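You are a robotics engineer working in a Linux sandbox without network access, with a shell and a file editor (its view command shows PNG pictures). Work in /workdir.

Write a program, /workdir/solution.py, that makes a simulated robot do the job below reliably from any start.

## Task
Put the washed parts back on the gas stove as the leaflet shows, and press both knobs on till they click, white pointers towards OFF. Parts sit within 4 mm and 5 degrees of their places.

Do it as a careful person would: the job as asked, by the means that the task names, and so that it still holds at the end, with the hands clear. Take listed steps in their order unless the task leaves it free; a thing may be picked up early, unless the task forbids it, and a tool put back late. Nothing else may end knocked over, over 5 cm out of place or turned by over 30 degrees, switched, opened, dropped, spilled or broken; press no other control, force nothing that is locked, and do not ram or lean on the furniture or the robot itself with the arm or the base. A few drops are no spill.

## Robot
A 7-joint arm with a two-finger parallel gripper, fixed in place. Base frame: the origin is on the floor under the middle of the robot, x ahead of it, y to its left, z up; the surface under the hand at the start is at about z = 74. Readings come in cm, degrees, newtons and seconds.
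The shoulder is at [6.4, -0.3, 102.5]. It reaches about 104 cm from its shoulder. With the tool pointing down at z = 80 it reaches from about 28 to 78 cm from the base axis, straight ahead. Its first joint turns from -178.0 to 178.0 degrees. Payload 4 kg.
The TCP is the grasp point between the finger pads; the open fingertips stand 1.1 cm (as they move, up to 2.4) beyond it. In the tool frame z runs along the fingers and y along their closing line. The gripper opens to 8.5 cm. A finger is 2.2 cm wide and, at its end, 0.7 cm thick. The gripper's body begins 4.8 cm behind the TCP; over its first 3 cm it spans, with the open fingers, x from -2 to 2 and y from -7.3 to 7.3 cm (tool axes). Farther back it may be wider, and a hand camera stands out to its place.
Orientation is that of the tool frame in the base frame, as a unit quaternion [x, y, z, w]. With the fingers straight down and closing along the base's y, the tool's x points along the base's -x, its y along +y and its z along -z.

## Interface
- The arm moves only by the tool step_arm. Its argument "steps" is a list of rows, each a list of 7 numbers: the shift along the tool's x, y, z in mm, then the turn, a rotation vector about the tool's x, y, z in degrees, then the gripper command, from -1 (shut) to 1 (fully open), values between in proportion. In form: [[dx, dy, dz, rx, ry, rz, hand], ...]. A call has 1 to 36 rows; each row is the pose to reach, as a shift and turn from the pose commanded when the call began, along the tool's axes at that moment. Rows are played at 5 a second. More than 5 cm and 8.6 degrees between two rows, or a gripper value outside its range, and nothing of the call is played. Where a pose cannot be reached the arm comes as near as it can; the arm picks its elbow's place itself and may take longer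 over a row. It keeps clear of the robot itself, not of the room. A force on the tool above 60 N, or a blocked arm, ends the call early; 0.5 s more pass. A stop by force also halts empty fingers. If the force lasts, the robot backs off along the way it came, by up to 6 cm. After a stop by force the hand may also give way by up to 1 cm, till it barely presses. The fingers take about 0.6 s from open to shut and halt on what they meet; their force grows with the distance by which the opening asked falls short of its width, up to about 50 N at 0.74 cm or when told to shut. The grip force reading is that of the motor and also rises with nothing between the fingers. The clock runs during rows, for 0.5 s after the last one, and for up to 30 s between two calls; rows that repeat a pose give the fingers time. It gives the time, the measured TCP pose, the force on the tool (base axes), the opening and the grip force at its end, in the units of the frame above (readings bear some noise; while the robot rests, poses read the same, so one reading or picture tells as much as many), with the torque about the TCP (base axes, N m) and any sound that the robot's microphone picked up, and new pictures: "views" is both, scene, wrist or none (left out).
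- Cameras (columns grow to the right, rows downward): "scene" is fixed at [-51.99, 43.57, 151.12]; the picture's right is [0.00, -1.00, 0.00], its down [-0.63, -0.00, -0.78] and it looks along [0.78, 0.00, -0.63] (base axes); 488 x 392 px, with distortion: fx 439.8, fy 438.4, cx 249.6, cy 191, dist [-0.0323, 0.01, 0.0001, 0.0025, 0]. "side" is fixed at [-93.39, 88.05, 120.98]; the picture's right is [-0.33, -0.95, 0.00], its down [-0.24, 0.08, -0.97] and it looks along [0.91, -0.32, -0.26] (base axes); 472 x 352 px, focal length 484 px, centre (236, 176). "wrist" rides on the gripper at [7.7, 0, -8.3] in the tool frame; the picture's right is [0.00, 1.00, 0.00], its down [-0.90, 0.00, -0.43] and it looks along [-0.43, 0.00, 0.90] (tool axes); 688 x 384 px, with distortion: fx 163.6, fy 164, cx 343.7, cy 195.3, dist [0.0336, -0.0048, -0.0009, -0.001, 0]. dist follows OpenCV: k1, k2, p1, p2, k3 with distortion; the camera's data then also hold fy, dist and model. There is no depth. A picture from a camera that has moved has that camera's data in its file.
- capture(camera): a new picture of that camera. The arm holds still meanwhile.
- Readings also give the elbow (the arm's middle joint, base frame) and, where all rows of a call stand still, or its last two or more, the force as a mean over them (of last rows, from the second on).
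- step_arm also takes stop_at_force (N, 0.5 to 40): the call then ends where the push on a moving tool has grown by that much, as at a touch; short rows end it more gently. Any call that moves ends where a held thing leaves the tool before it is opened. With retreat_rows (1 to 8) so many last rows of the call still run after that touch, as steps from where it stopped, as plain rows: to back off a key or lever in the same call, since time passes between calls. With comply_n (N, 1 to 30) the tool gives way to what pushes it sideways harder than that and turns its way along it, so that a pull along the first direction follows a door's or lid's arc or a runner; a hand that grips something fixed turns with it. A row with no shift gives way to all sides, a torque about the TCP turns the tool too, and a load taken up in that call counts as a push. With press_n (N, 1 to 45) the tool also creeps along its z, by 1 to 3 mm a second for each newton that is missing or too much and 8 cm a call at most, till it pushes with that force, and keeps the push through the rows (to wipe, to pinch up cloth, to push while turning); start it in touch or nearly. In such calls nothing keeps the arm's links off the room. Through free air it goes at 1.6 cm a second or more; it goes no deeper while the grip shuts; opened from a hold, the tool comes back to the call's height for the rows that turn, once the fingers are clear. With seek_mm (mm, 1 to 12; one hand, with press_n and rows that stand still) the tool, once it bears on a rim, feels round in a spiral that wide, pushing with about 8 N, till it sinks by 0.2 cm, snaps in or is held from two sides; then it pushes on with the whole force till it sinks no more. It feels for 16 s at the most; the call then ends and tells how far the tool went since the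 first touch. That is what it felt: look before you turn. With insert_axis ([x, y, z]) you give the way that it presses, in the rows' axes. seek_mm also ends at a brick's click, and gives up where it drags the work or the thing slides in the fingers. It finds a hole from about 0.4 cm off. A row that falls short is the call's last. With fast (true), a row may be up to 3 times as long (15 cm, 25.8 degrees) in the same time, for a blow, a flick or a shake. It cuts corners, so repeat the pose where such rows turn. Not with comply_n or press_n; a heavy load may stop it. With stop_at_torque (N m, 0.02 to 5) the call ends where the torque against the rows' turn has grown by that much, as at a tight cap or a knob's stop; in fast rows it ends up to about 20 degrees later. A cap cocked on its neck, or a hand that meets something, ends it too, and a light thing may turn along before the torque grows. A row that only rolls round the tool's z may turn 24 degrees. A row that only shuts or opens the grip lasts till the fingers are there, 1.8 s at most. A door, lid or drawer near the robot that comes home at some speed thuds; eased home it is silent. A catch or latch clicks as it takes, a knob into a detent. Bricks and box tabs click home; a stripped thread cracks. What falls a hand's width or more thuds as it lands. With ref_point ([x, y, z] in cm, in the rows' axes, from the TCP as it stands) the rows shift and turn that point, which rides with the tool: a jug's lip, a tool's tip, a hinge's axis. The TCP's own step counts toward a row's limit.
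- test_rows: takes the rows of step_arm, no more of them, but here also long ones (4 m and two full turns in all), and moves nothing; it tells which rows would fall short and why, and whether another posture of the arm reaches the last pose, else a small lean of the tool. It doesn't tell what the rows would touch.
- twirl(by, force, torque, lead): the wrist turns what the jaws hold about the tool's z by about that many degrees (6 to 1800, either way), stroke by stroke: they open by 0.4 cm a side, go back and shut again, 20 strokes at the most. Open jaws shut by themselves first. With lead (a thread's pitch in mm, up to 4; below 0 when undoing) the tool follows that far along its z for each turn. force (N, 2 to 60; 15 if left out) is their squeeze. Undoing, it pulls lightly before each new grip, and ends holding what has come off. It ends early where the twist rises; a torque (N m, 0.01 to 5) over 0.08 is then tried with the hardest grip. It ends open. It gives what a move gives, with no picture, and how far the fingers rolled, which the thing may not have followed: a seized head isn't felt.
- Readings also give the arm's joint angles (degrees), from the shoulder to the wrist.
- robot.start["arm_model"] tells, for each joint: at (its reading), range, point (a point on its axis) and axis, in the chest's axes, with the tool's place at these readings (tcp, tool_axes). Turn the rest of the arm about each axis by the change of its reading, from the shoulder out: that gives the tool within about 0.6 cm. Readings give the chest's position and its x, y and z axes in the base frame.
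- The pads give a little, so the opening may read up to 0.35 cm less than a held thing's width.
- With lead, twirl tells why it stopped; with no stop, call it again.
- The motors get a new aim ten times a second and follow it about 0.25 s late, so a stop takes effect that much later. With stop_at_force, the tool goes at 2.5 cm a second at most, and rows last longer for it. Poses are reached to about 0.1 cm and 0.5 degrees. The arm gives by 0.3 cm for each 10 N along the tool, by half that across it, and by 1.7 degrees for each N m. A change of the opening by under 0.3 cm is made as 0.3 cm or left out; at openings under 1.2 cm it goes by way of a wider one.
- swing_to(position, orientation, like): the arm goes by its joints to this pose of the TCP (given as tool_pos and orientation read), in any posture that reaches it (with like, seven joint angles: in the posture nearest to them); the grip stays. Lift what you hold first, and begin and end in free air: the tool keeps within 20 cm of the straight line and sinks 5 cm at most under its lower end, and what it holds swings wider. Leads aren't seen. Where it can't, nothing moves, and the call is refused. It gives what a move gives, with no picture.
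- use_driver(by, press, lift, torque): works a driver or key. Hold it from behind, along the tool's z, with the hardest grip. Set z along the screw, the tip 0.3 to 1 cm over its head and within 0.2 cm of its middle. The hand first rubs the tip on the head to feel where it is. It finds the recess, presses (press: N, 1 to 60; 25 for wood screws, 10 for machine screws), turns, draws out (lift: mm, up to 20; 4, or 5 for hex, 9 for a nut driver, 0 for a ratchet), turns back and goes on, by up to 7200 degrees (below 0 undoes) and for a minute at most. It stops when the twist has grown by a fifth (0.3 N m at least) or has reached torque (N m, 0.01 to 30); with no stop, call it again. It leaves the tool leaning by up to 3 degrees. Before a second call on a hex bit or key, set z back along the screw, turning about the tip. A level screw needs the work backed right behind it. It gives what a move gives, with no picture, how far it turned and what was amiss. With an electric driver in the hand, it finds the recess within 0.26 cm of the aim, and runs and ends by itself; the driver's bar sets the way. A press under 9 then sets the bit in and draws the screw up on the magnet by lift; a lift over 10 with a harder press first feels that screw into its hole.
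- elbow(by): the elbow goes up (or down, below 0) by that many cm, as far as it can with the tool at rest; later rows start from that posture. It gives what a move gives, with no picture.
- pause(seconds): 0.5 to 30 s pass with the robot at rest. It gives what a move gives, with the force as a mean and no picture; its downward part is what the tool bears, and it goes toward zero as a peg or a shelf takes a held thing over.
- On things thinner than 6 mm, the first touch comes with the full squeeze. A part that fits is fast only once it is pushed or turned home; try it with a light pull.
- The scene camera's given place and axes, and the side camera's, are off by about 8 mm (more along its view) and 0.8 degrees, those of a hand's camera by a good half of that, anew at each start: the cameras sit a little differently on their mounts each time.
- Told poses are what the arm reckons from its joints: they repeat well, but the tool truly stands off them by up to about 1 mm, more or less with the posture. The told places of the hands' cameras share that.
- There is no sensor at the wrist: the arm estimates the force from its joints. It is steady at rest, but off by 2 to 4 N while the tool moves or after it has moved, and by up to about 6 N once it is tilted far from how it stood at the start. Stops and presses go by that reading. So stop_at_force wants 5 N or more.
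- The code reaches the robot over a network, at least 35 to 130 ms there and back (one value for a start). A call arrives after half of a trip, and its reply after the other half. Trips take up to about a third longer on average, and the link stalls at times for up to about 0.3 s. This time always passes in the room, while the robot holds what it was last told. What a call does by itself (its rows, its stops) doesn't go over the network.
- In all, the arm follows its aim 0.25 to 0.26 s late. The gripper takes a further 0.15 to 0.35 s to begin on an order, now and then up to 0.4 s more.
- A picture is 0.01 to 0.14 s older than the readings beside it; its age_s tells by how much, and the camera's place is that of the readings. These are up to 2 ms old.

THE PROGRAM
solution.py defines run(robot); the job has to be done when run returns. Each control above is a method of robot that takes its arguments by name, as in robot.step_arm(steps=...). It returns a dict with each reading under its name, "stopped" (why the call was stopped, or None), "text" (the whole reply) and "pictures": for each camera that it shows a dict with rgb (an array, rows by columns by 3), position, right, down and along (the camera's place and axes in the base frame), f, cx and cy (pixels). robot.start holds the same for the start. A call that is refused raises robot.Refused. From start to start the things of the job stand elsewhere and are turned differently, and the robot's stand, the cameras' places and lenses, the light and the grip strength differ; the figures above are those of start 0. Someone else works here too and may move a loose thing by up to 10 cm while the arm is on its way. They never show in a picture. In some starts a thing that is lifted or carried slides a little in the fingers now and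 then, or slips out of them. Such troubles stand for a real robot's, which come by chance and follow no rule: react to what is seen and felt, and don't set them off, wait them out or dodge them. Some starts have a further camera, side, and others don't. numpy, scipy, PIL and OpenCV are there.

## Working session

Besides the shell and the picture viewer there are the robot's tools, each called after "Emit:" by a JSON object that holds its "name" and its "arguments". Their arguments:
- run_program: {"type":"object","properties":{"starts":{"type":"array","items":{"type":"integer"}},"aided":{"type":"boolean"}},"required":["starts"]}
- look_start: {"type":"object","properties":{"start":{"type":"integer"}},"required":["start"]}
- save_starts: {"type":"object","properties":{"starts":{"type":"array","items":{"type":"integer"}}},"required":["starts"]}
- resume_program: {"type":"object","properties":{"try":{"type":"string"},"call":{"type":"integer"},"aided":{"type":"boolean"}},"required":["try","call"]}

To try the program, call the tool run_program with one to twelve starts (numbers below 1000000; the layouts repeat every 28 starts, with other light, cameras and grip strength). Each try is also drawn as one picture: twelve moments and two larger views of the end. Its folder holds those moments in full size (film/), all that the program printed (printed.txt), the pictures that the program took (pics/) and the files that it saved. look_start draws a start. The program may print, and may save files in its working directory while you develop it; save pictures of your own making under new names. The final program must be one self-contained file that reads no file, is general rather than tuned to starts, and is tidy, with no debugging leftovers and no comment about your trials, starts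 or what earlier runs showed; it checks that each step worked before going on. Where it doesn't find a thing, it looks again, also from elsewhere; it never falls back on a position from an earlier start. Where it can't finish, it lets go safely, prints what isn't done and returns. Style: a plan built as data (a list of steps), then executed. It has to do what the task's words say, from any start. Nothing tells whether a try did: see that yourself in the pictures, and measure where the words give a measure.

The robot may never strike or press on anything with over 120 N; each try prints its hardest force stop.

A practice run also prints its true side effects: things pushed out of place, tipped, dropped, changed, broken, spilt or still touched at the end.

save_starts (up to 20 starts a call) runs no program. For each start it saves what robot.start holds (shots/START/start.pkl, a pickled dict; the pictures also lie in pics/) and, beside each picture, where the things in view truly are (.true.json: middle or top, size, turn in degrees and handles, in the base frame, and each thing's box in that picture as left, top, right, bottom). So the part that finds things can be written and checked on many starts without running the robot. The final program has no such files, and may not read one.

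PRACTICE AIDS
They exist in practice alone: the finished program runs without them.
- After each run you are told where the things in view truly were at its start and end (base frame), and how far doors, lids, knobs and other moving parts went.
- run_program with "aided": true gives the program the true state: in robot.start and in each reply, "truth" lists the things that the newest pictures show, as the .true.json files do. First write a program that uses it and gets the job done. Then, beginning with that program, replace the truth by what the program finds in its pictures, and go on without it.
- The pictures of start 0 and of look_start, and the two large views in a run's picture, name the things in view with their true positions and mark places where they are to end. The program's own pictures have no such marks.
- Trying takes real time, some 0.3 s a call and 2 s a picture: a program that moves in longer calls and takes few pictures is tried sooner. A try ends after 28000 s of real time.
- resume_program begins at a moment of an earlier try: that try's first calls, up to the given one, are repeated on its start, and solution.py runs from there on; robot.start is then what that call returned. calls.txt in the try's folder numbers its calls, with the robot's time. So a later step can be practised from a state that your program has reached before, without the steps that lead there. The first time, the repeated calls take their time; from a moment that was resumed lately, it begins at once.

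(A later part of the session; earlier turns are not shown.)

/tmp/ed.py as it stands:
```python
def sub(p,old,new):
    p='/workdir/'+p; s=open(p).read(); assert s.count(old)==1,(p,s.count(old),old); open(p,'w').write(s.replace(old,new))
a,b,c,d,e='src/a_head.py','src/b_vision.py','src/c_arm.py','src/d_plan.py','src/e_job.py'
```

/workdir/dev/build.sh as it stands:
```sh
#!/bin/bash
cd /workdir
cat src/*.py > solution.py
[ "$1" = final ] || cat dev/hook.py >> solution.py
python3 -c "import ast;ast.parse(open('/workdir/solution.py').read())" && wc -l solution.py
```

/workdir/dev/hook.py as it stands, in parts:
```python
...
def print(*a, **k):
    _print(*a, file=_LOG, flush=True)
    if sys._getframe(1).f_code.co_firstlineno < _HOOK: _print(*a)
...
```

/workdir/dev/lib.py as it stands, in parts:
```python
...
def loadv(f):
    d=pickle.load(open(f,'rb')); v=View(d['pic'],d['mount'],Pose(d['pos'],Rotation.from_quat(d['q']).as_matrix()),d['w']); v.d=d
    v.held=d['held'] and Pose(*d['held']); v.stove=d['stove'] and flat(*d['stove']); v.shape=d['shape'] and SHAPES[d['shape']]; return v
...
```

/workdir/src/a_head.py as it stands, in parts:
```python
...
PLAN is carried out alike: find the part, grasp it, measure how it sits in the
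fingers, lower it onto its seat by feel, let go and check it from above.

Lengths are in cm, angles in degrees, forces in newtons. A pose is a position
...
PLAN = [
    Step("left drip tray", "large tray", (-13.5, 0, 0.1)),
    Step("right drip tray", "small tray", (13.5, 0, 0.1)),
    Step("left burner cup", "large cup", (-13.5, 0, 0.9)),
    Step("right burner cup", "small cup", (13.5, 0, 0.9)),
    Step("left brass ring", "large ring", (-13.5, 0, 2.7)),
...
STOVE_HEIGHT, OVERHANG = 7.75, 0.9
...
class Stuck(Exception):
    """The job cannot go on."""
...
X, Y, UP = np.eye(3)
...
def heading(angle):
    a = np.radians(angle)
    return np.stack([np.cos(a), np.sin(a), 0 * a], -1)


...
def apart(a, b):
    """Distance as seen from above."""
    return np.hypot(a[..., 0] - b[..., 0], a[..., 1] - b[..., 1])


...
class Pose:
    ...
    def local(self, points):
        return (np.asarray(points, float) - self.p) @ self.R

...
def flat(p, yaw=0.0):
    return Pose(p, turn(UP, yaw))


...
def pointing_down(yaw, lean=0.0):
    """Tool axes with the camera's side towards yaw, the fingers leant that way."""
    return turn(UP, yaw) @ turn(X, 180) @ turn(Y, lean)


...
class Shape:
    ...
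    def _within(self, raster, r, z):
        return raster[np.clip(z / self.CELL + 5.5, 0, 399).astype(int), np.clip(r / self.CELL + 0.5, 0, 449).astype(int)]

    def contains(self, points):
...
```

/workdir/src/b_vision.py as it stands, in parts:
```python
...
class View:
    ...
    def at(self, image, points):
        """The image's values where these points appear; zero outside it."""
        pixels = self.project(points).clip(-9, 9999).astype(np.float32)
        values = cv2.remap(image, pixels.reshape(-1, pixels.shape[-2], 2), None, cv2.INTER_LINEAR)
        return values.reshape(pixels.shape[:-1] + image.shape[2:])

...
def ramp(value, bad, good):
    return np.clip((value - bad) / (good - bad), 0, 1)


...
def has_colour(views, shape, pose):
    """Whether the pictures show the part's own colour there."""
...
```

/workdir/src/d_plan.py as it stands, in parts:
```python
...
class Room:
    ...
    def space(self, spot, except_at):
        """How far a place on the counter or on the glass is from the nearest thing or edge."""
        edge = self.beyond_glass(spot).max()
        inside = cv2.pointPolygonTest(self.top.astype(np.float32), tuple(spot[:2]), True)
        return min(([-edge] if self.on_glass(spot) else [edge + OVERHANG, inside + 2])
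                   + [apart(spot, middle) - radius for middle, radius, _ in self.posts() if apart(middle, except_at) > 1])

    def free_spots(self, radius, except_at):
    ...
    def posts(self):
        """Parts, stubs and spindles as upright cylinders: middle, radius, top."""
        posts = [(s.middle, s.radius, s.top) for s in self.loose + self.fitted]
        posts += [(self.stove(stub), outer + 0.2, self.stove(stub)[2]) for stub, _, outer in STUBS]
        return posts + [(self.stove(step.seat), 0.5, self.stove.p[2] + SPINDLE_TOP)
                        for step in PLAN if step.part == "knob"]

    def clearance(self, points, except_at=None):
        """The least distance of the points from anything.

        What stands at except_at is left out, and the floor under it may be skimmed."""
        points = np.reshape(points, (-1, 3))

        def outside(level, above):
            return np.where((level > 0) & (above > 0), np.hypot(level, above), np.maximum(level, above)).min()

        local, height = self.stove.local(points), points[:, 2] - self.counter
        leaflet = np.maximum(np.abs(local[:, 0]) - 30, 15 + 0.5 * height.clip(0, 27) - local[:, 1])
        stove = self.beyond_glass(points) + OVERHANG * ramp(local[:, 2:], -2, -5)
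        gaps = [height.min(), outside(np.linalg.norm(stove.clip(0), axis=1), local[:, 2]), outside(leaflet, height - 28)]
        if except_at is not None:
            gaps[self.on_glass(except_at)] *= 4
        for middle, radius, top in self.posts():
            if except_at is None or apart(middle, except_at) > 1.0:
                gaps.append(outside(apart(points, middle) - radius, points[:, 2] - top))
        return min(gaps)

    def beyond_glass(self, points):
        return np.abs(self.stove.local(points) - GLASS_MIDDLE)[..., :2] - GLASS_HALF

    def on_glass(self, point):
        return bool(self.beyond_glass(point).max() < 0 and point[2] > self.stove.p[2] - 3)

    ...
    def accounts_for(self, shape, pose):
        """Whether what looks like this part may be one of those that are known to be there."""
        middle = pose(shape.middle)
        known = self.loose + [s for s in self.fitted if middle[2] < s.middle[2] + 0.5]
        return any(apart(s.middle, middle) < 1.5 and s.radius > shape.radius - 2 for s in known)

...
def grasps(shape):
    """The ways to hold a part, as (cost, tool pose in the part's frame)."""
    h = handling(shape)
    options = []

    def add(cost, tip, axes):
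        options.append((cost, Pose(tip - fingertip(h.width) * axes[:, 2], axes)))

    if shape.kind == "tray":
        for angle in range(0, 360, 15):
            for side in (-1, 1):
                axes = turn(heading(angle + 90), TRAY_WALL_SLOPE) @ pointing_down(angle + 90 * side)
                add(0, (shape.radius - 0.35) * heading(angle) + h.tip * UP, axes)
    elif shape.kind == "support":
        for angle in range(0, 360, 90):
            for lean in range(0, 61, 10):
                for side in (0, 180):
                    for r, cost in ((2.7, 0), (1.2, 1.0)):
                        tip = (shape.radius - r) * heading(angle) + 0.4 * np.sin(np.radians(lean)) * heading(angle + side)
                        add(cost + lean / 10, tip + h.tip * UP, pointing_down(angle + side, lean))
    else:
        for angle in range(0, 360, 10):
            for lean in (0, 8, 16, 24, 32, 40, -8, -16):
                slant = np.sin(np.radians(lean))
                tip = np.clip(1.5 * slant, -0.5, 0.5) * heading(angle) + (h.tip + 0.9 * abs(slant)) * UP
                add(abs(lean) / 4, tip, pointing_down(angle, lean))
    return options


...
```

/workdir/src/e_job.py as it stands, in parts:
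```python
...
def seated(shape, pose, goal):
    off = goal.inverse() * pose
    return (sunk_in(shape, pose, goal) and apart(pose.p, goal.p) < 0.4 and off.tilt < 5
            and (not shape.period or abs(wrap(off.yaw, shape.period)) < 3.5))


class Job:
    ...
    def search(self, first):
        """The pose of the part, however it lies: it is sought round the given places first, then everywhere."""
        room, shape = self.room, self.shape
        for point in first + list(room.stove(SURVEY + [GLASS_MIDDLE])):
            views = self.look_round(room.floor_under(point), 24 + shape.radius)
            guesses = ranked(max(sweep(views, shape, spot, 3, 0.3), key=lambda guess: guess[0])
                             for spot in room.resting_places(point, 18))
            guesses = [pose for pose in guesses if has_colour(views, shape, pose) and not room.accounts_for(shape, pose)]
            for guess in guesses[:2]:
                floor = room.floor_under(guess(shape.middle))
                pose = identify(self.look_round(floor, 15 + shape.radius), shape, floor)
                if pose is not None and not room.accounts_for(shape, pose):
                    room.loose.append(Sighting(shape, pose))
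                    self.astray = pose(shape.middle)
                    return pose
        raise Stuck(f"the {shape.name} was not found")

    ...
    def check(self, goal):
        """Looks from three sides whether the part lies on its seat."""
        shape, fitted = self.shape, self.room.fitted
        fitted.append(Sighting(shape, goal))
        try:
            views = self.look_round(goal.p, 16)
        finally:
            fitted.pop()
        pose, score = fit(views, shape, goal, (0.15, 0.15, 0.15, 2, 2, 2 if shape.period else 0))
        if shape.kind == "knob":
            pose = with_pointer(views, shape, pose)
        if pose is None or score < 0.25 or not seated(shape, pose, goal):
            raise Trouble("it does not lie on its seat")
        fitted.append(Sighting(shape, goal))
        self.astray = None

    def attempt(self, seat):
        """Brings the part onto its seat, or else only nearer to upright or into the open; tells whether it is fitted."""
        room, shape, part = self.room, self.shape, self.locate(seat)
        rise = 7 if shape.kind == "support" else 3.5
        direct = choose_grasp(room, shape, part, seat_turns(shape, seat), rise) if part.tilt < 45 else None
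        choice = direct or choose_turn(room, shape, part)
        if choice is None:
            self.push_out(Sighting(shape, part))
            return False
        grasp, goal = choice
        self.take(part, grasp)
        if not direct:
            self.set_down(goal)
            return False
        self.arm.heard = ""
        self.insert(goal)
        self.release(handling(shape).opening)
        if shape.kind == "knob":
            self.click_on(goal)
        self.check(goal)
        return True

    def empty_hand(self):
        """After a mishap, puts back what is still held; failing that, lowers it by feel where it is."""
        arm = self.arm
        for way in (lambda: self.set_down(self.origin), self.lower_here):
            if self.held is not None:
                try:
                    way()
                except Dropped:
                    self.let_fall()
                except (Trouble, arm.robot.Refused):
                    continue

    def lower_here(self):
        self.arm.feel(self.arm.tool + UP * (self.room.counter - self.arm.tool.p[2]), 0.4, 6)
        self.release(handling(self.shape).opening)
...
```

```bash
cd /workdir && python3 - <<'E'
exec(open('/tmp/ed.py').read())
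sub(e,'''        if pose is None or score < 0.25 or not seated(shape, pose, goal):''','''        if pose is None or score < 0.27 or not seated(shape, pose, goal) or not has_colour(views, shape, pose):''')
sub(a,'''        return raster[np.clip(z / self.CELL + 5.5, 0, 399).astype(int), np.clip(r / self.CELL + 0.5, 0, 449).astype(int)]
''','''        rows, columns = np.clip(z / self.CELL + 5.5, 0, 399), np.clip(r / self.CELL + 0.5, 0, 449)
        return raster[rows.astype(int), columns.astype(int)]
''')
sub(d,'''        return min(([-edge] if self.on_glass(spot) else [edge + OVERHANG, inside + 2])
                   + [apart(spot, middle) - radius for middle, radius, _ in self.posts() if apart(middle, except_at) > 1])
''','''        things = [apart(spot, middle) - radius for middle, radius, _ in self.posts() if apart(middle, except_at) > 1]
        return min(things + ([-edge] if self.on_glass(spot) else [edge + OVERHANG, inside + 2]))
''')
sub(d,'''        stove = self.beyond_glass(points) + OVERHANG * ramp(local[:, 2:], -2, -5)
        gaps = [height.min(), outside(np.linalg.norm(stove.clip(0), axis=1), local[:, 2]), outside(leaflet, height - 28)]
''','''        stove = np.linalg.norm((self.beyond_glass(points) + OVERHANG * ramp(local[:, 2:], -2, -5)).clip(0), axis=1)
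        gaps = [height.min(), outside(stove, local[:, 2]), outside(leaflet, height - 28)]
''')
sub(d,'''                    for r, cost in ((2.7, 0), (1.2, 1.0)):
                        tip = (shape.radius - r) * heading(angle) + 0.4 * np.sin(np.radians(lean)) * heading(angle + side)
                        add(cost + lean / 10, tip + h.tip * UP, pointing_down(angle + side, lean))
''','''                    tip = 0.4 * np.sin(np.radians(lean)) * heading(angle + side) + h.tip * UP
                    for r, cost in ((shape.radius - 2.7, 0), (shape.radius - 1.2, 1.0)):
                        add(cost + lean / 10, r * heading(angle) + tip, pointing_down(angle + side, lean))
''')
sub(e,'''            guesses = [pose for pose in guesses if has_colour(views, shape, pose) and not room.accounts_for(shape, pose)]
''','''            guesses = [g for g in guesses if has_colour(views, shape, g) and not room.accounts_for(shape, g)]
''')
sub(e,'"""Brings the part onto its seat, or else only nearer to upright or into the open; tells whether it is fitted."""','"""Fits the part, or else only turns it over or pushes it into the open; tells whether it is fitted."""')
sub(a,'''fingers, lower it onto its seat by feel, let go and check it from above.
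''','''fingers, lower it onto its seat by feel, let go and check it from three sides.
A part that has slipped is sought again, pushed into the open and turned
upright if need be. Parts are known by their shapes; their places come from
the pictures alone.
''')
sub(e,'''                except (Trouble, arm.robot.Refused):
                    continue
''','''                except (Trouble, arm.robot.Refused):
                    continue
        if self.held is not None:
            raise Stuck(f"the {self.shape.name} could not be put down")
''')
E
cat > /tmp/t27.py <<'E'
exec(open('/workdir/dev/lib.py').read())
R={}
for run in sorted(glob.glob('/workdir/runs/01[23479]_*')+glob.glob('/workdir/runs/021_*')):
    fs=sorted(glob.glob(run+'/v*_check.pkl'))
    for i in range(0,len(fs)-2,3):
        views=[loadv(f) for f in fs[i:i+3]]; shape=views[0].shape; S=views[0].stove
        st=min([s for s in PLAN if s.part==shape.name],key=lambda s:apart(S(s.seat),np.mean([v.camera.p for v in views],0))); pose=S*flat(st.seat,90)
        samples = [view.at(view.rgb, pose(shape.core))[view.at(view.free, pose(shape.core)) > 0.5] / np.percentile(view.grey, 90) for view in views]
        r,g,b=np.median(np.vstack(samples),0); R.setdefault(shape.kind,[]).append((g,(r-b)/(r+b)))
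for k,a in R.items(): print(k,np.min(a,0),np.median(a,0),np.max(a,0))
E
python3 /tmp/t27.py
```

```text
tray [ 0.69 -0.04] [ 0.76 -0.03] [0.85 0.02]
cup [ 0.55 -0.06] [ 0.64 -0.05] [ 0.73 -0.02]
ring [0.46 0.49] [0.54 0.55] [0.59 0.59]
cap [ 0.21 -0.07] [ 0.24 -0.04] [ 0.27 -0.01]
support [ 0.22 -0.06] [ 0.27 -0.03] [0.31 0.03]
knob [ 0.27 -0.09] [ 0.29 -0.07] [ 0.33 -0.04]
```

```bash
cd /workdir && dev/build.sh final && cp solution.py dev/final_v1.py && awk 'length>120' solution.py; grep -n -i "truth\|pickle\|open(" solution.py
```

```text
1488 solution.py
```

Emit:
{"name": "run_program", "arguments": {"starts": [112,113,114,115,116,117,118,119,120,121]}}

```text
start 112: the program ran to its end; ended at 735 s after 444 calls; force stops 0; side effects: none; picture: runs/022_start112/film.png
truly, at the start (base frame, cm): gas stove middle [47.5, 54.7, 78.8], turned -44.0 degrees; large drip tray middle [63.1, 15.0, 74.8], turned -25.0 degrees; large burner cup middle [23.7, 38.2, 75.2], turned 33.0 degrees; large brass burner ring middle [42.9, 31.3, 74.9], turned -136.0 degrees; large burner cap middle [14.2, 54.3, 74.8], turned -60.0 degrees; large pan support middle [20.4, 82.2, 77.4], turned -110.0 degrees; small drip tray middle [7.1, 64.1, 74.8], turned -45.0 degrees; small burner cup middle [34.3, 28.9, 75.2], turned -125.0 degrees; small brass burner ring middle [18.1, 45.1, 74.9], turned -27.0 degrees; small burner cap middle [45.6, 21.8, 74.8], turned 152.0 degrees; small pan support middle [86.8, 30.1, 77.4], turned 2.0 degrees; stove knob middle [0.6, 78.7, 75.1], turned 70.0 degrees; stove knob middle [74.2, 2.7, 75.1], turned -119.0 degrees
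truly, at the end (base frame, cm): gas stove middle [47.5, 54.7, 78.8], turned -44.0 degrees; large drip tray middle [38.5, 64.9, 82.6], turned 6.0 degrees; large burner cup middle [38.5, 64.9, 83.8], turned -32.0 degrees; large brass burner ring middle [38.5, 64.9, 85.3], turned -135.0 degrees; large burner cap middle [38.6, 64.9, 86.3], turned -74.0 degrees; large pan support middle [38.5, 64.9, 85.2], turned -135.0 degrees; small drip tray middle [57.7, 45.9, 82.6], turned -89.0 degrees; small burner cup middle [57.8, 46.0, 83.8], turned -124.0 degrees; small brass burner ring middle [57.9, 46.0, 85.3], turned -56.0 degrees; small burner cap middle [57.9, 46.0, 86.3], turned -148.0 degrees; small pan support middle [57.8, 46.0, 85.2], turned 46.0 degrees; stove knob middle [36.8, 49.9, 83.0], turned -44.0 degrees; stove knob middle [42.8, 44.0, 83.0], turned -44.0 degrees
left drip tray: it slipped out of the fingers
All parts are back on the stove.

start 113: the program ran to its end; ended at 645 s after 411 calls; force stops 0; side effects: none; picture: runs/022_start113/film.png
truly, at the start (base frame, cm): gas stove middle [52.4, 38.1, 78.8], turned -45.0 degrees; large drip tray middle [66.3, 1.3, 74.8], turned -67.0 degrees; large burner cup middle [29.2, 23.8, 75.2], turned 151.0 degrees; large brass burner ring middle [44.3, 9.0, 74.9], turned -41.0 degrees; large burner cap middle [8.4, 44.2, 74.8], turned -38.0 degrees; large pan support middle [28.4, 67.7, 77.4], turned -36.0 degrees; small drip tray middle [0.2, 59.4, 74.8], turned 130.0 degrees; small burner cup middle [35.5, 17.5, 75.2], turned -90.0 degrees; small brass burner ring middle [22.8, 35.3, 74.9], turned 103.0 degrees; small burner cap middle [49.5, 0.0, 74.8], turned -46.0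 degrees; small pan support middle [86.8, 15.0, 77.4], turned 82.0 degrees; stove knob middle [15.5, 57.1, 75.1], turned -106.0 degrees; stove knob middle [83.1, -9.2, 75.1], turned 6.0 degrees
truly, at the end (base frame, cm): gas stove middle [52.4, 38.1, 78.8], turned -45.0 degrees; large drip tray middle [43.6, 48.4, 82.6], turned -23.0 degrees; large burner cup middle [43.5, 48.5, 83.8], turned 151.0 degrees; large brass burner ring middle [43.5, 48.4, 85.3], turned -9.0 degrees; large burner cap middle [43.5, 48.4, 86.3], turned -69.0 degrees; large pan support middle [43.5, 48.5, 85.2], turned -45.0 degrees; small drip tray middle [62.5, 29.2, 82.6], turned 69.0 degrees; small burner cup middle [62.5, 29.2, 83.8], turned -91.0 degrees; small brass burner ring middle [62.5, 29.1, 85.3], turned 73.0 degrees; small burner cap middle [62.4, 29.2, 86.3], turned -16.0 degrees; small pan support middle [62.5, 29.1, 85.2], turned 134.0 degrees; stove knob middle [41.6, 33.4, 83.0], turned -44.0 degrees; stove knob middle [47.5, 27.5, 83.0], turned -45.0 degrees
left brass ring: it is no longer where it was seen
All parts are back on the stove.

start 114: the program ran to its end; ended at 681 s after 422 calls; force stops 0; side effects: none; picture: runs/022_start114/film.png
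truly, at the start (base frame, cm): gas stove middle [44.7, 50.0, 78.8], turned -47.0 degrees; large drip tray middle [59.5, 3.7, 74.8], turned -118.0 degrees; large burner cup middle [20.2, 35.0, 75.2], turned -21.0 degrees; large brass burner ring middle [37.4, 25.4, 74.9], turned 49.0 degrees; large burner cap middle [8.9, 53.4, 74.8], turned -73.0 degrees; large pan support middle [27.4, 86.2, 77.4], turned -113.0 degrees; small drip tray middle [1.1, 67.8, 74.8], turned 128.0 degrees; small burner cup middle [31.5, 32.2, 75.2], turned 174.0 degrees; small brass burner ring middle [20.6, 46.2, 74.9], turned -47.0 degrees; small burner cap middle [46.4, 13.7, 74.8], turned -90.0 degrees; small pan support middle [67.5, 23.7, 77.4], turned -45.0 degrees; stove knob middle [14.6, 73.1, 75.1], turned 162.0 degrees; stove knob middle [80.7, 13.9, 75.1], turned 4.0 degrees
truly, at the end (base frame, cm): gas stove middle [44.7, 50.0, 78.8], turned -47.0 degrees; large drip tray middle [36.1, 60.4, 82.6], turned -74.0 degrees; large burner cup middle [36.2, 60.6, 83.8], turned -22.0 degrees; large brass burner ring middle [36.1, 60.6, 85.3], turned 78.0 degrees; large burner cap middle [36.1, 60.6, 86.3], turned -105.0 degrees; large pan support middle [36.0, 60.5, 85.2], turned -137.0 degrees; small drip tray middle [54.6, 40.8, 82.6], turned 82.0 degrees; small burner cup middle [54.6, 40.9, 83.8], turned 158.0 degrees; small brass burner ring middle [54.7, 40.8, 85.3], turned -78.0 degrees; small burner cap middle [54.7, 40.9, 86.3], turned -76.0 degrees; small pan support middle [54.6, 40.8, 85.2], turned -47.0 degrees; stove knob middle [33.8, 45.6, 83.0], turned -49.0 degrees; stove knob middle [39.6, 39.5, 83.0], turned -47.0 degrees
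All parts are back on the stove.

start 115: the program ran to its end; ended at 1016 s after 385 calls; force stops 0; side effects: none; picture: runs/022_start115/film.png
truly, at the start (base frame, cm): gas stove middle [54.1, 44.4, 78.8], turned -43.0 degrees; large drip tray middle [68.9, 2.9, 74.8], turned 94.0 degrees; large burner cup middle [37.5, 28.7, 75.2], turned -126.0 degrees; large brass burner ring middle [46.7, 12.0, 74.9], turned -135.0 degrees; large burner cap middle [19.4, 44.0, 74.8], turned -57.0 degrees; large pan support middle [27.0, 76.8, 77.4], turned -94.0 degrees; small drip tray middle [14.4, 55.0, 74.8], turned 43.0 degrees; small burner cup middle [42.5, 18.7, 75.2], turned 38.0 degrees; small brass burner ring middle [30.8, 36.3, 74.9], turned 132.0 degrees; small burner cap middle [51.7, 4.9, 74.8], turned -56.0 degrees; small pan support middle [86.8, 21.0, 77.4], turned -25.0 degrees; stove knob middle [8.7, 64.7, 75.1], turned -103.0 degrees; stove knob middle [78.0, -10.8, 75.1], turned 0.0 degrees
truly, at the end (base frame, cm): gas stove middle [54.1, 44.4, 78.8], turned -43.0 degrees; large drip tray middle [44.8, 54.4, 82.6], turned 158.0 degrees; large burner cup middle [44.7, 54.3, 83.8], turned -109.0 degrees; large brass burner ring middle [44.8, 54.3, 85.3], turned -104.0 degrees; large burner cap middle [44.9, 54.2, 86.3], turned -69.0 degrees; large pan support middle [27.0, 76.8, 77.4], turned -94.0 degrees; small drip tray middle [64.6, 35.8, 82.6], turned 14.0 degrees; small burner cup middle [64.6, 35.9, 83.8], turned 85.0 degrees; small brass burner ring middle [64.7, 35.9, 85.3], turned 104.0 degrees; small burner cap middle [64.7, 35.8, 86.3], turned -33.0 degrees; small pan support middle [86.8, 21.0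, 77.4], turned -25.0 degrees; stove knob middle [8.7, 64.7, 75.1], turned -103.0 degrees; stove knob middle [78.0, -10.8, 75.1], turned 0.0 degrees
Stopped: the large support was not found. Not done: left pan support, right pan support, left knob, right knob.

start 116: the program ran to its end; ended at 677 s after 420 calls; force stops 0; side effects: none; picture: runs/022_start116/film.png
truly, at the start (base frame, cm): gas stove middle [61.8, 1.7, 78.8], turned -89.0 degrees; large drip tray middle [38.2, -38.8, 74.8], turned -89.0 degrees; large burner cup middle [38.4, 5.2, 75.2], turned -76.0 degrees; large brass burner ring middle [37.2, -12.5, 74.9], turned -101.0 degrees; large burner cap middle [38.2, 30.0, 74.8], turned 114.0 degrees; large pan support middle [67.2, 42.1, 77.4], turned 91.0 degrees; small drip tray middle [39.1, 43.7, 74.8], turned 166.0 degrees; small burner cup middle [40.4, -2.9, 75.2], turned -95.0 degrees; small brass burner ring middle [37.4, 17.5, 74.9], turned -105.0 degrees; small burner cap middle [37.6, -21.5, 74.8], turned -136.0 degrees; small pan support middle [64.4, -41.6, 77.4], turned 109.0 degrees; stove knob middle [54.9, 50.9, 75.1], turned 91.0 degrees; stove knob middle [49.9, -48.6, 75.1], turned -68.0 degrees
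truly, at the end (base frame, cm): gas stove middle [61.8, 1.7, 78.8], turned -89.0 degrees; large drip tray middle [62.3, 15.2, 82.6], turned -13.0 degrees; large burner cup middle [62.4, 15.2, 83.8], turned -74.0 degrees; large brass burner ring middle [62.4, 15.3, 85.3], turned -69.0 degrees; large burner cap middle [62.5, 15.3, 86.3], turned 86.0 degrees; large pan support middle [62.4, 15.3, 85.2], turned 91.0 degrees; small drip tray middle [63.1, -11.8, 82.6], turned 91.0 degrees; small burner cup middle [63.0, -11.8, 83.8], turned -108.0 degrees; small brass burner ring middle [63.0, -11.8, 85.3], turned -149.0 degrees; small burner cap middle [63.0, -11.7, 86.3], turned -119.0 degrees; small pan support middle [63.0, -11.8, 85.2], turned -179.0 degrees; stove knob middle [50.7, 5.6, 83.0], turned -89.0 degrees; stove knob middle [50.9, -2.8, 83.0], turned -88.0 degrees
right drip tray: it is no longer where it was seen
All parts are back on the stove.

start 117: the program ran to its end; ended at 657 s after 423 calls; force stops 0; side effects: none; picture: runs/022_start117/film.png
truly, at the start (base frame, cm): gas stove middle [46.0, 40.7, 78.8], turned -46.0 degrees; large drip tray middle [65.5, -1.3, 74.8], turned -45.0 degrees; large burner cup middle [28.6, 29.5, 75.2], turned -141.0 degrees; large brass burner ring middle [40.4, 13.6, 74.9], turned -75.0 degrees; large burner cap middle [11.5, 40.9, 74.8], turned -52.0 degrees; large pan support middle [23.1, 67.1, 77.4], turned -45.0 degrees; small drip tray middle [4.0, 56.1, 74.8], turned 32.0 degrees; small burner cup middle [30.9, 18.6, 75.2], turned -37.0 degrees; small brass burner ring middle [21.1, 35.7, 74.9], turned -67.0 degrees; small burner cap middle [53.2, 5.3, 74.8], turned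 -39.0 degrees; small pan support middle [80.4, 10.7, 77.4], turned 83.0 degrees; stove knob middle [8.8, 75.8, 75.1], turned -67.0 degrees; stove knob middle [65.1, 16.3, 75.1], turned -14.0 degrees
truly, at the end (base frame, cm): gas stove middle [46.0, 40.7, 78.8], turned -46.0 degrees; large drip tray middle [37.2, 50.9, 82.6], turned 13.0 degrees; large burner cup middle [37.3, 50.9, 83.8], turned -128.0 degrees; large brass burner ring middle [37.3, 50.9, 85.3], turned -31.0 degrees; large burner cap middle [37.3, 51.0, 86.3], turned -67.0 degrees; large pan support middle [37.2, 50.9, 85.2], turned -46.0 degrees; small drip tray middle [56.2, 31.8, 82.6], turned -13.0 degrees; small burner cup middle [56.2, 31.7, 83.8], turned -38.0 degrees; small brass burner ring middle [56.2, 31.8, 85.3], turned -97.0 degrees; small burner cap middle [56.2, 31.8, 86.3], turned -9.0 degrees; small pan support middle [56.1, 31.7, 85.2], turned 134.0 degrees; stove knob middle [41.1, 30.0, 83.0], turned -46.0 degrees; stove knob middle [35.2, 36.0, 83.0], turned -46.0 degrees
right pan support: it is no longer where it was seen
All parts are back on the stove.

start 118: the program ran to its end; ended at 674 s after 433 calls; force stops 0; side effects: none; picture: runs/022_start118/film.png
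truly, at the start (base frame, cm): gas stove middle [42.3, 55.7, 78.8], turned -45.0 degrees; large drip tray middle [41.6, 15.9, 74.8], turned 39.0 degrees; large burner cup middle [18.1, 39.5, 75.2], turned -34.0 degrees; large brass burner ring middle [34.9, 29.0, 74.9], turned -47.0 degrees; large burner cap middle [9.8, 56.7, 74.8], turned -12.0 degrees; large pan support middle [15.6, 80.9, 77.4], turned -41.0 degrees; small drip tray middle [0.2, 65.1, 74.8], turned 130.0 degrees; small burner cup middle [26.0, 31.0, 75.2], turned -40.0 degrees; small brass burner ring middle [21.7, 48.3, 74.9], turned -51.0 degrees; small burner cap middle [30.8, 21.9, 74.8], turned -42.0 degrees; small pan support middle [72.1, 34.3, 77.4], turned -62.0 degrees; stove knob middle [-12.0, 72.0, 75.1], turned 13.0 degrees; stove knob middle [70.0, 16.3, 75.1], turned 153.0 degrees
truly, at the end (base frame, cm): gas stove middle [42.3, 55.7, 78.8], turned -45.0 degrees; large drip tray middle [33.4, 66.0, 82.6], turned 129.0 degrees; large burner cup middle [33.5, 66.0, 83.8], turned -50.0 degrees; large brass burner ring middle [33.5, 66.0, 85.3], turned -92.0 degrees; large burner cap middle [33.4, 66.0, 86.3], turned -28.0 degrees; large pan support middle [33.5, 66.0, 85.2], turned -45.0 degrees; small drip tray middle [52.4, 46.7, 82.6], turned 84.0 degrees; small burner cup middle [52.4, 46.7, 83.8], turned -56.0 degrees; small brass burner ring middle [52.5, 46.7, 85.3], turned -81.0 degrees; small burner cap middle [52.5, 46.7, 86.3], turned -41.0 degrees; small pan support middle [52.4, 46.7, 85.2], turned -46.0 degrees; stove knob middle [31.6, 51.0, 83.0], turned -45.0 degrees; stove knob middle [37.4, 45.0, 83.0], turned -45.0 degrees
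left burner cup: it is no longer where it was seen
All parts are back on the stove.

start 119: the program ran to its end; ended at 668 s after 413 calls; force stops 0; side effects: none; picture: runs/022_start119/film.png
truly, at the start (base frame, cm): gas stove middle [46.4, 46.4, 78.8], turned -45.0 degrees; large drip tray middle [62.3, 13.1, 74.8], turned -151.0 degrees; large burner cup middle [30.1, 34.4, 75.2], turned -18.0 degrees; large brass burner ring middle [41.9, 22.6, 74.9], turned -46.0 degrees; large burner cap middle [16.7, 45.5, 74.8], turned -64.0 degrees; large pan support middle [25.3, 78.5, 77.4], turned 168.0 degrees; small drip tray middle [7.9, 63.9, 74.8], turned -51.0 degrees; small burner cup middle [28.8, 23.9, 75.2], turned 33.0 degrees; small brass burner ring middle [20.0, 37.2, 74.9], turned -42.0 degrees; small burner cap middle [42.8, 12.5, 74.8], turned -45.0 degrees; small pan support middle [79.2, 26.1, 77.4], turned 71.0 degrees; stove knob middle [-1.0, 77.8, 75.1], turned 37.0 degrees; stove knob middle [73.9, 7.5, 75.1], turned 105.0 degrees
truly, at the end (base frame, cm): gas stove middle [46.4, 46.4, 78.8], turned -45.0 degrees; large drip tray middle [37.6, 56.6, 82.6], turned -107.0 degrees; large burner cup middle [37.5, 56.6, 83.8], turned -17.0 degrees; large brass burner ring middle [37.5, 56.6, 85.3], turned -1.0 degrees; large burner cap middle [37.6, 56.7, 86.3], turned -80.0 degrees; large pan support middle [37.4, 56.6, 85.2], turned 135.0 degrees; small drip tray middle [56.7, 37.4, 82.6], turned -112.0 degrees; small burner cup middle [56.6, 37.5, 83.8], turned 19.0 degrees; small brass burner ring middle [56.6, 37.4, 85.3], turned -71.0 degrees; small burner cap middle [56.6, 37.5, 86.3], turned -30.0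 degrees; small pan support middle [56.7, 37.4, 85.2], turned 135.0 degrees; stove knob middle [41.6, 35.6, 83.0], turned -45.0 degrees; stove knob middle [35.6, 41.6, 83.0], turned -45.0 degrees
All parts are back on the stove.

start 120: the program ran to its end; ended at 637 s after 401 calls; force stops 0; side effects: none; picture: runs/022_start120/film.png
truly, at the start (base frame, cm): gas stove middle [54.9, 41.1, 78.8], turned -45.0 degrees; large drip tray middle [65.9, -1.5, 74.8], turned -37.0 degrees; large burner cup middle [39.4, 29.1, 75.2], turned -51.0 degrees; large brass burner ring middle [48.0, 13.5, 74.9], turned -69.0 degrees; large burner cap middle [24.2, 40.9, 74.8], turned -42.0 degrees; large pan support middle [27.4, 69.2, 77.4], turned 81.0 degrees; small drip tray middle [15.5, 49.9, 74.8], turned -153.0 degrees; small burner cup middle [37.7, 18.9, 75.2], turned 115.0 degrees; small brass burner ring middle [27.5, 31.7, 74.9], turned -21.0 degrees; small burner cap middle [55.6, 5.2, 74.8], turned 114.0 degrees; small pan support middle [82.1, 12.5, 77.4], turned 91.0 degrees; stove knob middle [6.1, 58.8, 75.1], turned 108.0 degrees; stove knob middle [70.7, -13.9, 75.1], turned 38.0 degrees
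truly, at the end (base frame, cm): gas stove middle [54.9, 41.1, 78.8], turned -45.0 degrees; large drip tray middle [46.0, 51.3, 82.6], turned 8.0 degrees; large burner cup middle [46.1, 51.3, 83.8], turned -36.0 degrees; large brass burner ring middle [46.0, 51.3, 85.3], turned -39.0 degrees; large burner cap middle [46.0, 51.3, 86.3], turned -57.0 degrees; large pan support middle [46.0, 51.2, 85.2], turned 45.0 degrees; small drip tray middle [65.0, 32.2, 82.6], turned 177.0 degrees; small burner cup middle [65.1, 32.2, 83.8], turned 115.0 degrees; small brass burner ring middle [65.1, 32.3, 85.3], turned -50.0 degrees; small burner cap middle [65.1, 32.3, 86.3], turned 128.0 degrees; small pan support middle [65.0, 32.2, 85.2], turned 135.0 degrees; stove knob middle [44.1, 36.3, 83.0], turned -45.0 degrees; stove knob middle [50.1, 30.4, 83.0], turned -44.0 degrees
All parts are back on the stove.

start 121: the program ran to its end; ended at 655 s after 393 calls; force stops 0; side effects: none; picture: runs/022_start121/film.png
truly, at the start (base frame, cm): gas stove middle [71.8, 5.5, 78.8], turned -87.0 degrees; large drip tray middle [59.9, -28.8, 74.8], turned 4.0 degrees; large burner cup middle [49.8, 11.9, 75.2], turned -101.0 degrees; large brass burner ring middle [49.6, 0.2, 74.9], turned -6.0 degrees; large burner cap middle [50.5, 33.4, 74.8], turned 70.0 degrees; large pan support middle [81.6, 42.4, 77.4], turned -83.0 degrees; small drip tray middle [48.7, 54.5, 74.8], turned 159.0 degrees; small burner cup middle [49.0, -17.6, 75.2], turned -7.0 degrees; small brass burner ring middle [47.5, 20.1, 74.9], turned 172.0 degrees; small burner cap middle [64.8, -42.4, 74.8], turned -179.0 degrees; small pan support middle [80.7, -33.1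, 77.4], turned -60.0 degrees; stove knob middle [61.5, 39.8, 75.1], turned 115.0 degrees; stove knob middle [47.4, -44.0, 75.1], turned -29.0 degrees
truly, at the end (base frame, cm): gas stove middle [71.8, 5.5, 78.8], turned -87.0 degrees; large drip tray middle [71.9, 19.0, 82.6], turned 37.0 degrees; large burner cup middle [71.9, 19.1, 83.8], turned -98.0 degrees; large brass burner ring middle [72.0, 19.1, 85.3], turned 12.0 degrees; large burner cap middle [72.0, 19.2, 86.3], turned 73.0 degrees; large pan support middle [72.0, 19.1, 85.2], turned -87.0 degrees; small drip tray middle [73.4, -7.9, 82.6], turned 101.0 degrees; small burner cup middle [73.5, -7.9, 83.8], turned 12.0 degrees; small brass burner ring middle [73.4, -7.9, 85.3], turned 145.0 degrees; small burner cap middle [73.4, -7.9, 86.3], turned -146.0 degrees; small pan support middle [73.5, -8.0, 85.2], turned 2.0 degrees; stove knob middle [60.6, 9.1, 83.0], turned -88.0 degrees; stove knob middle [61.1, 0.7, 83.0], turned -87.0 degrees
All parts are back on the stove.
```

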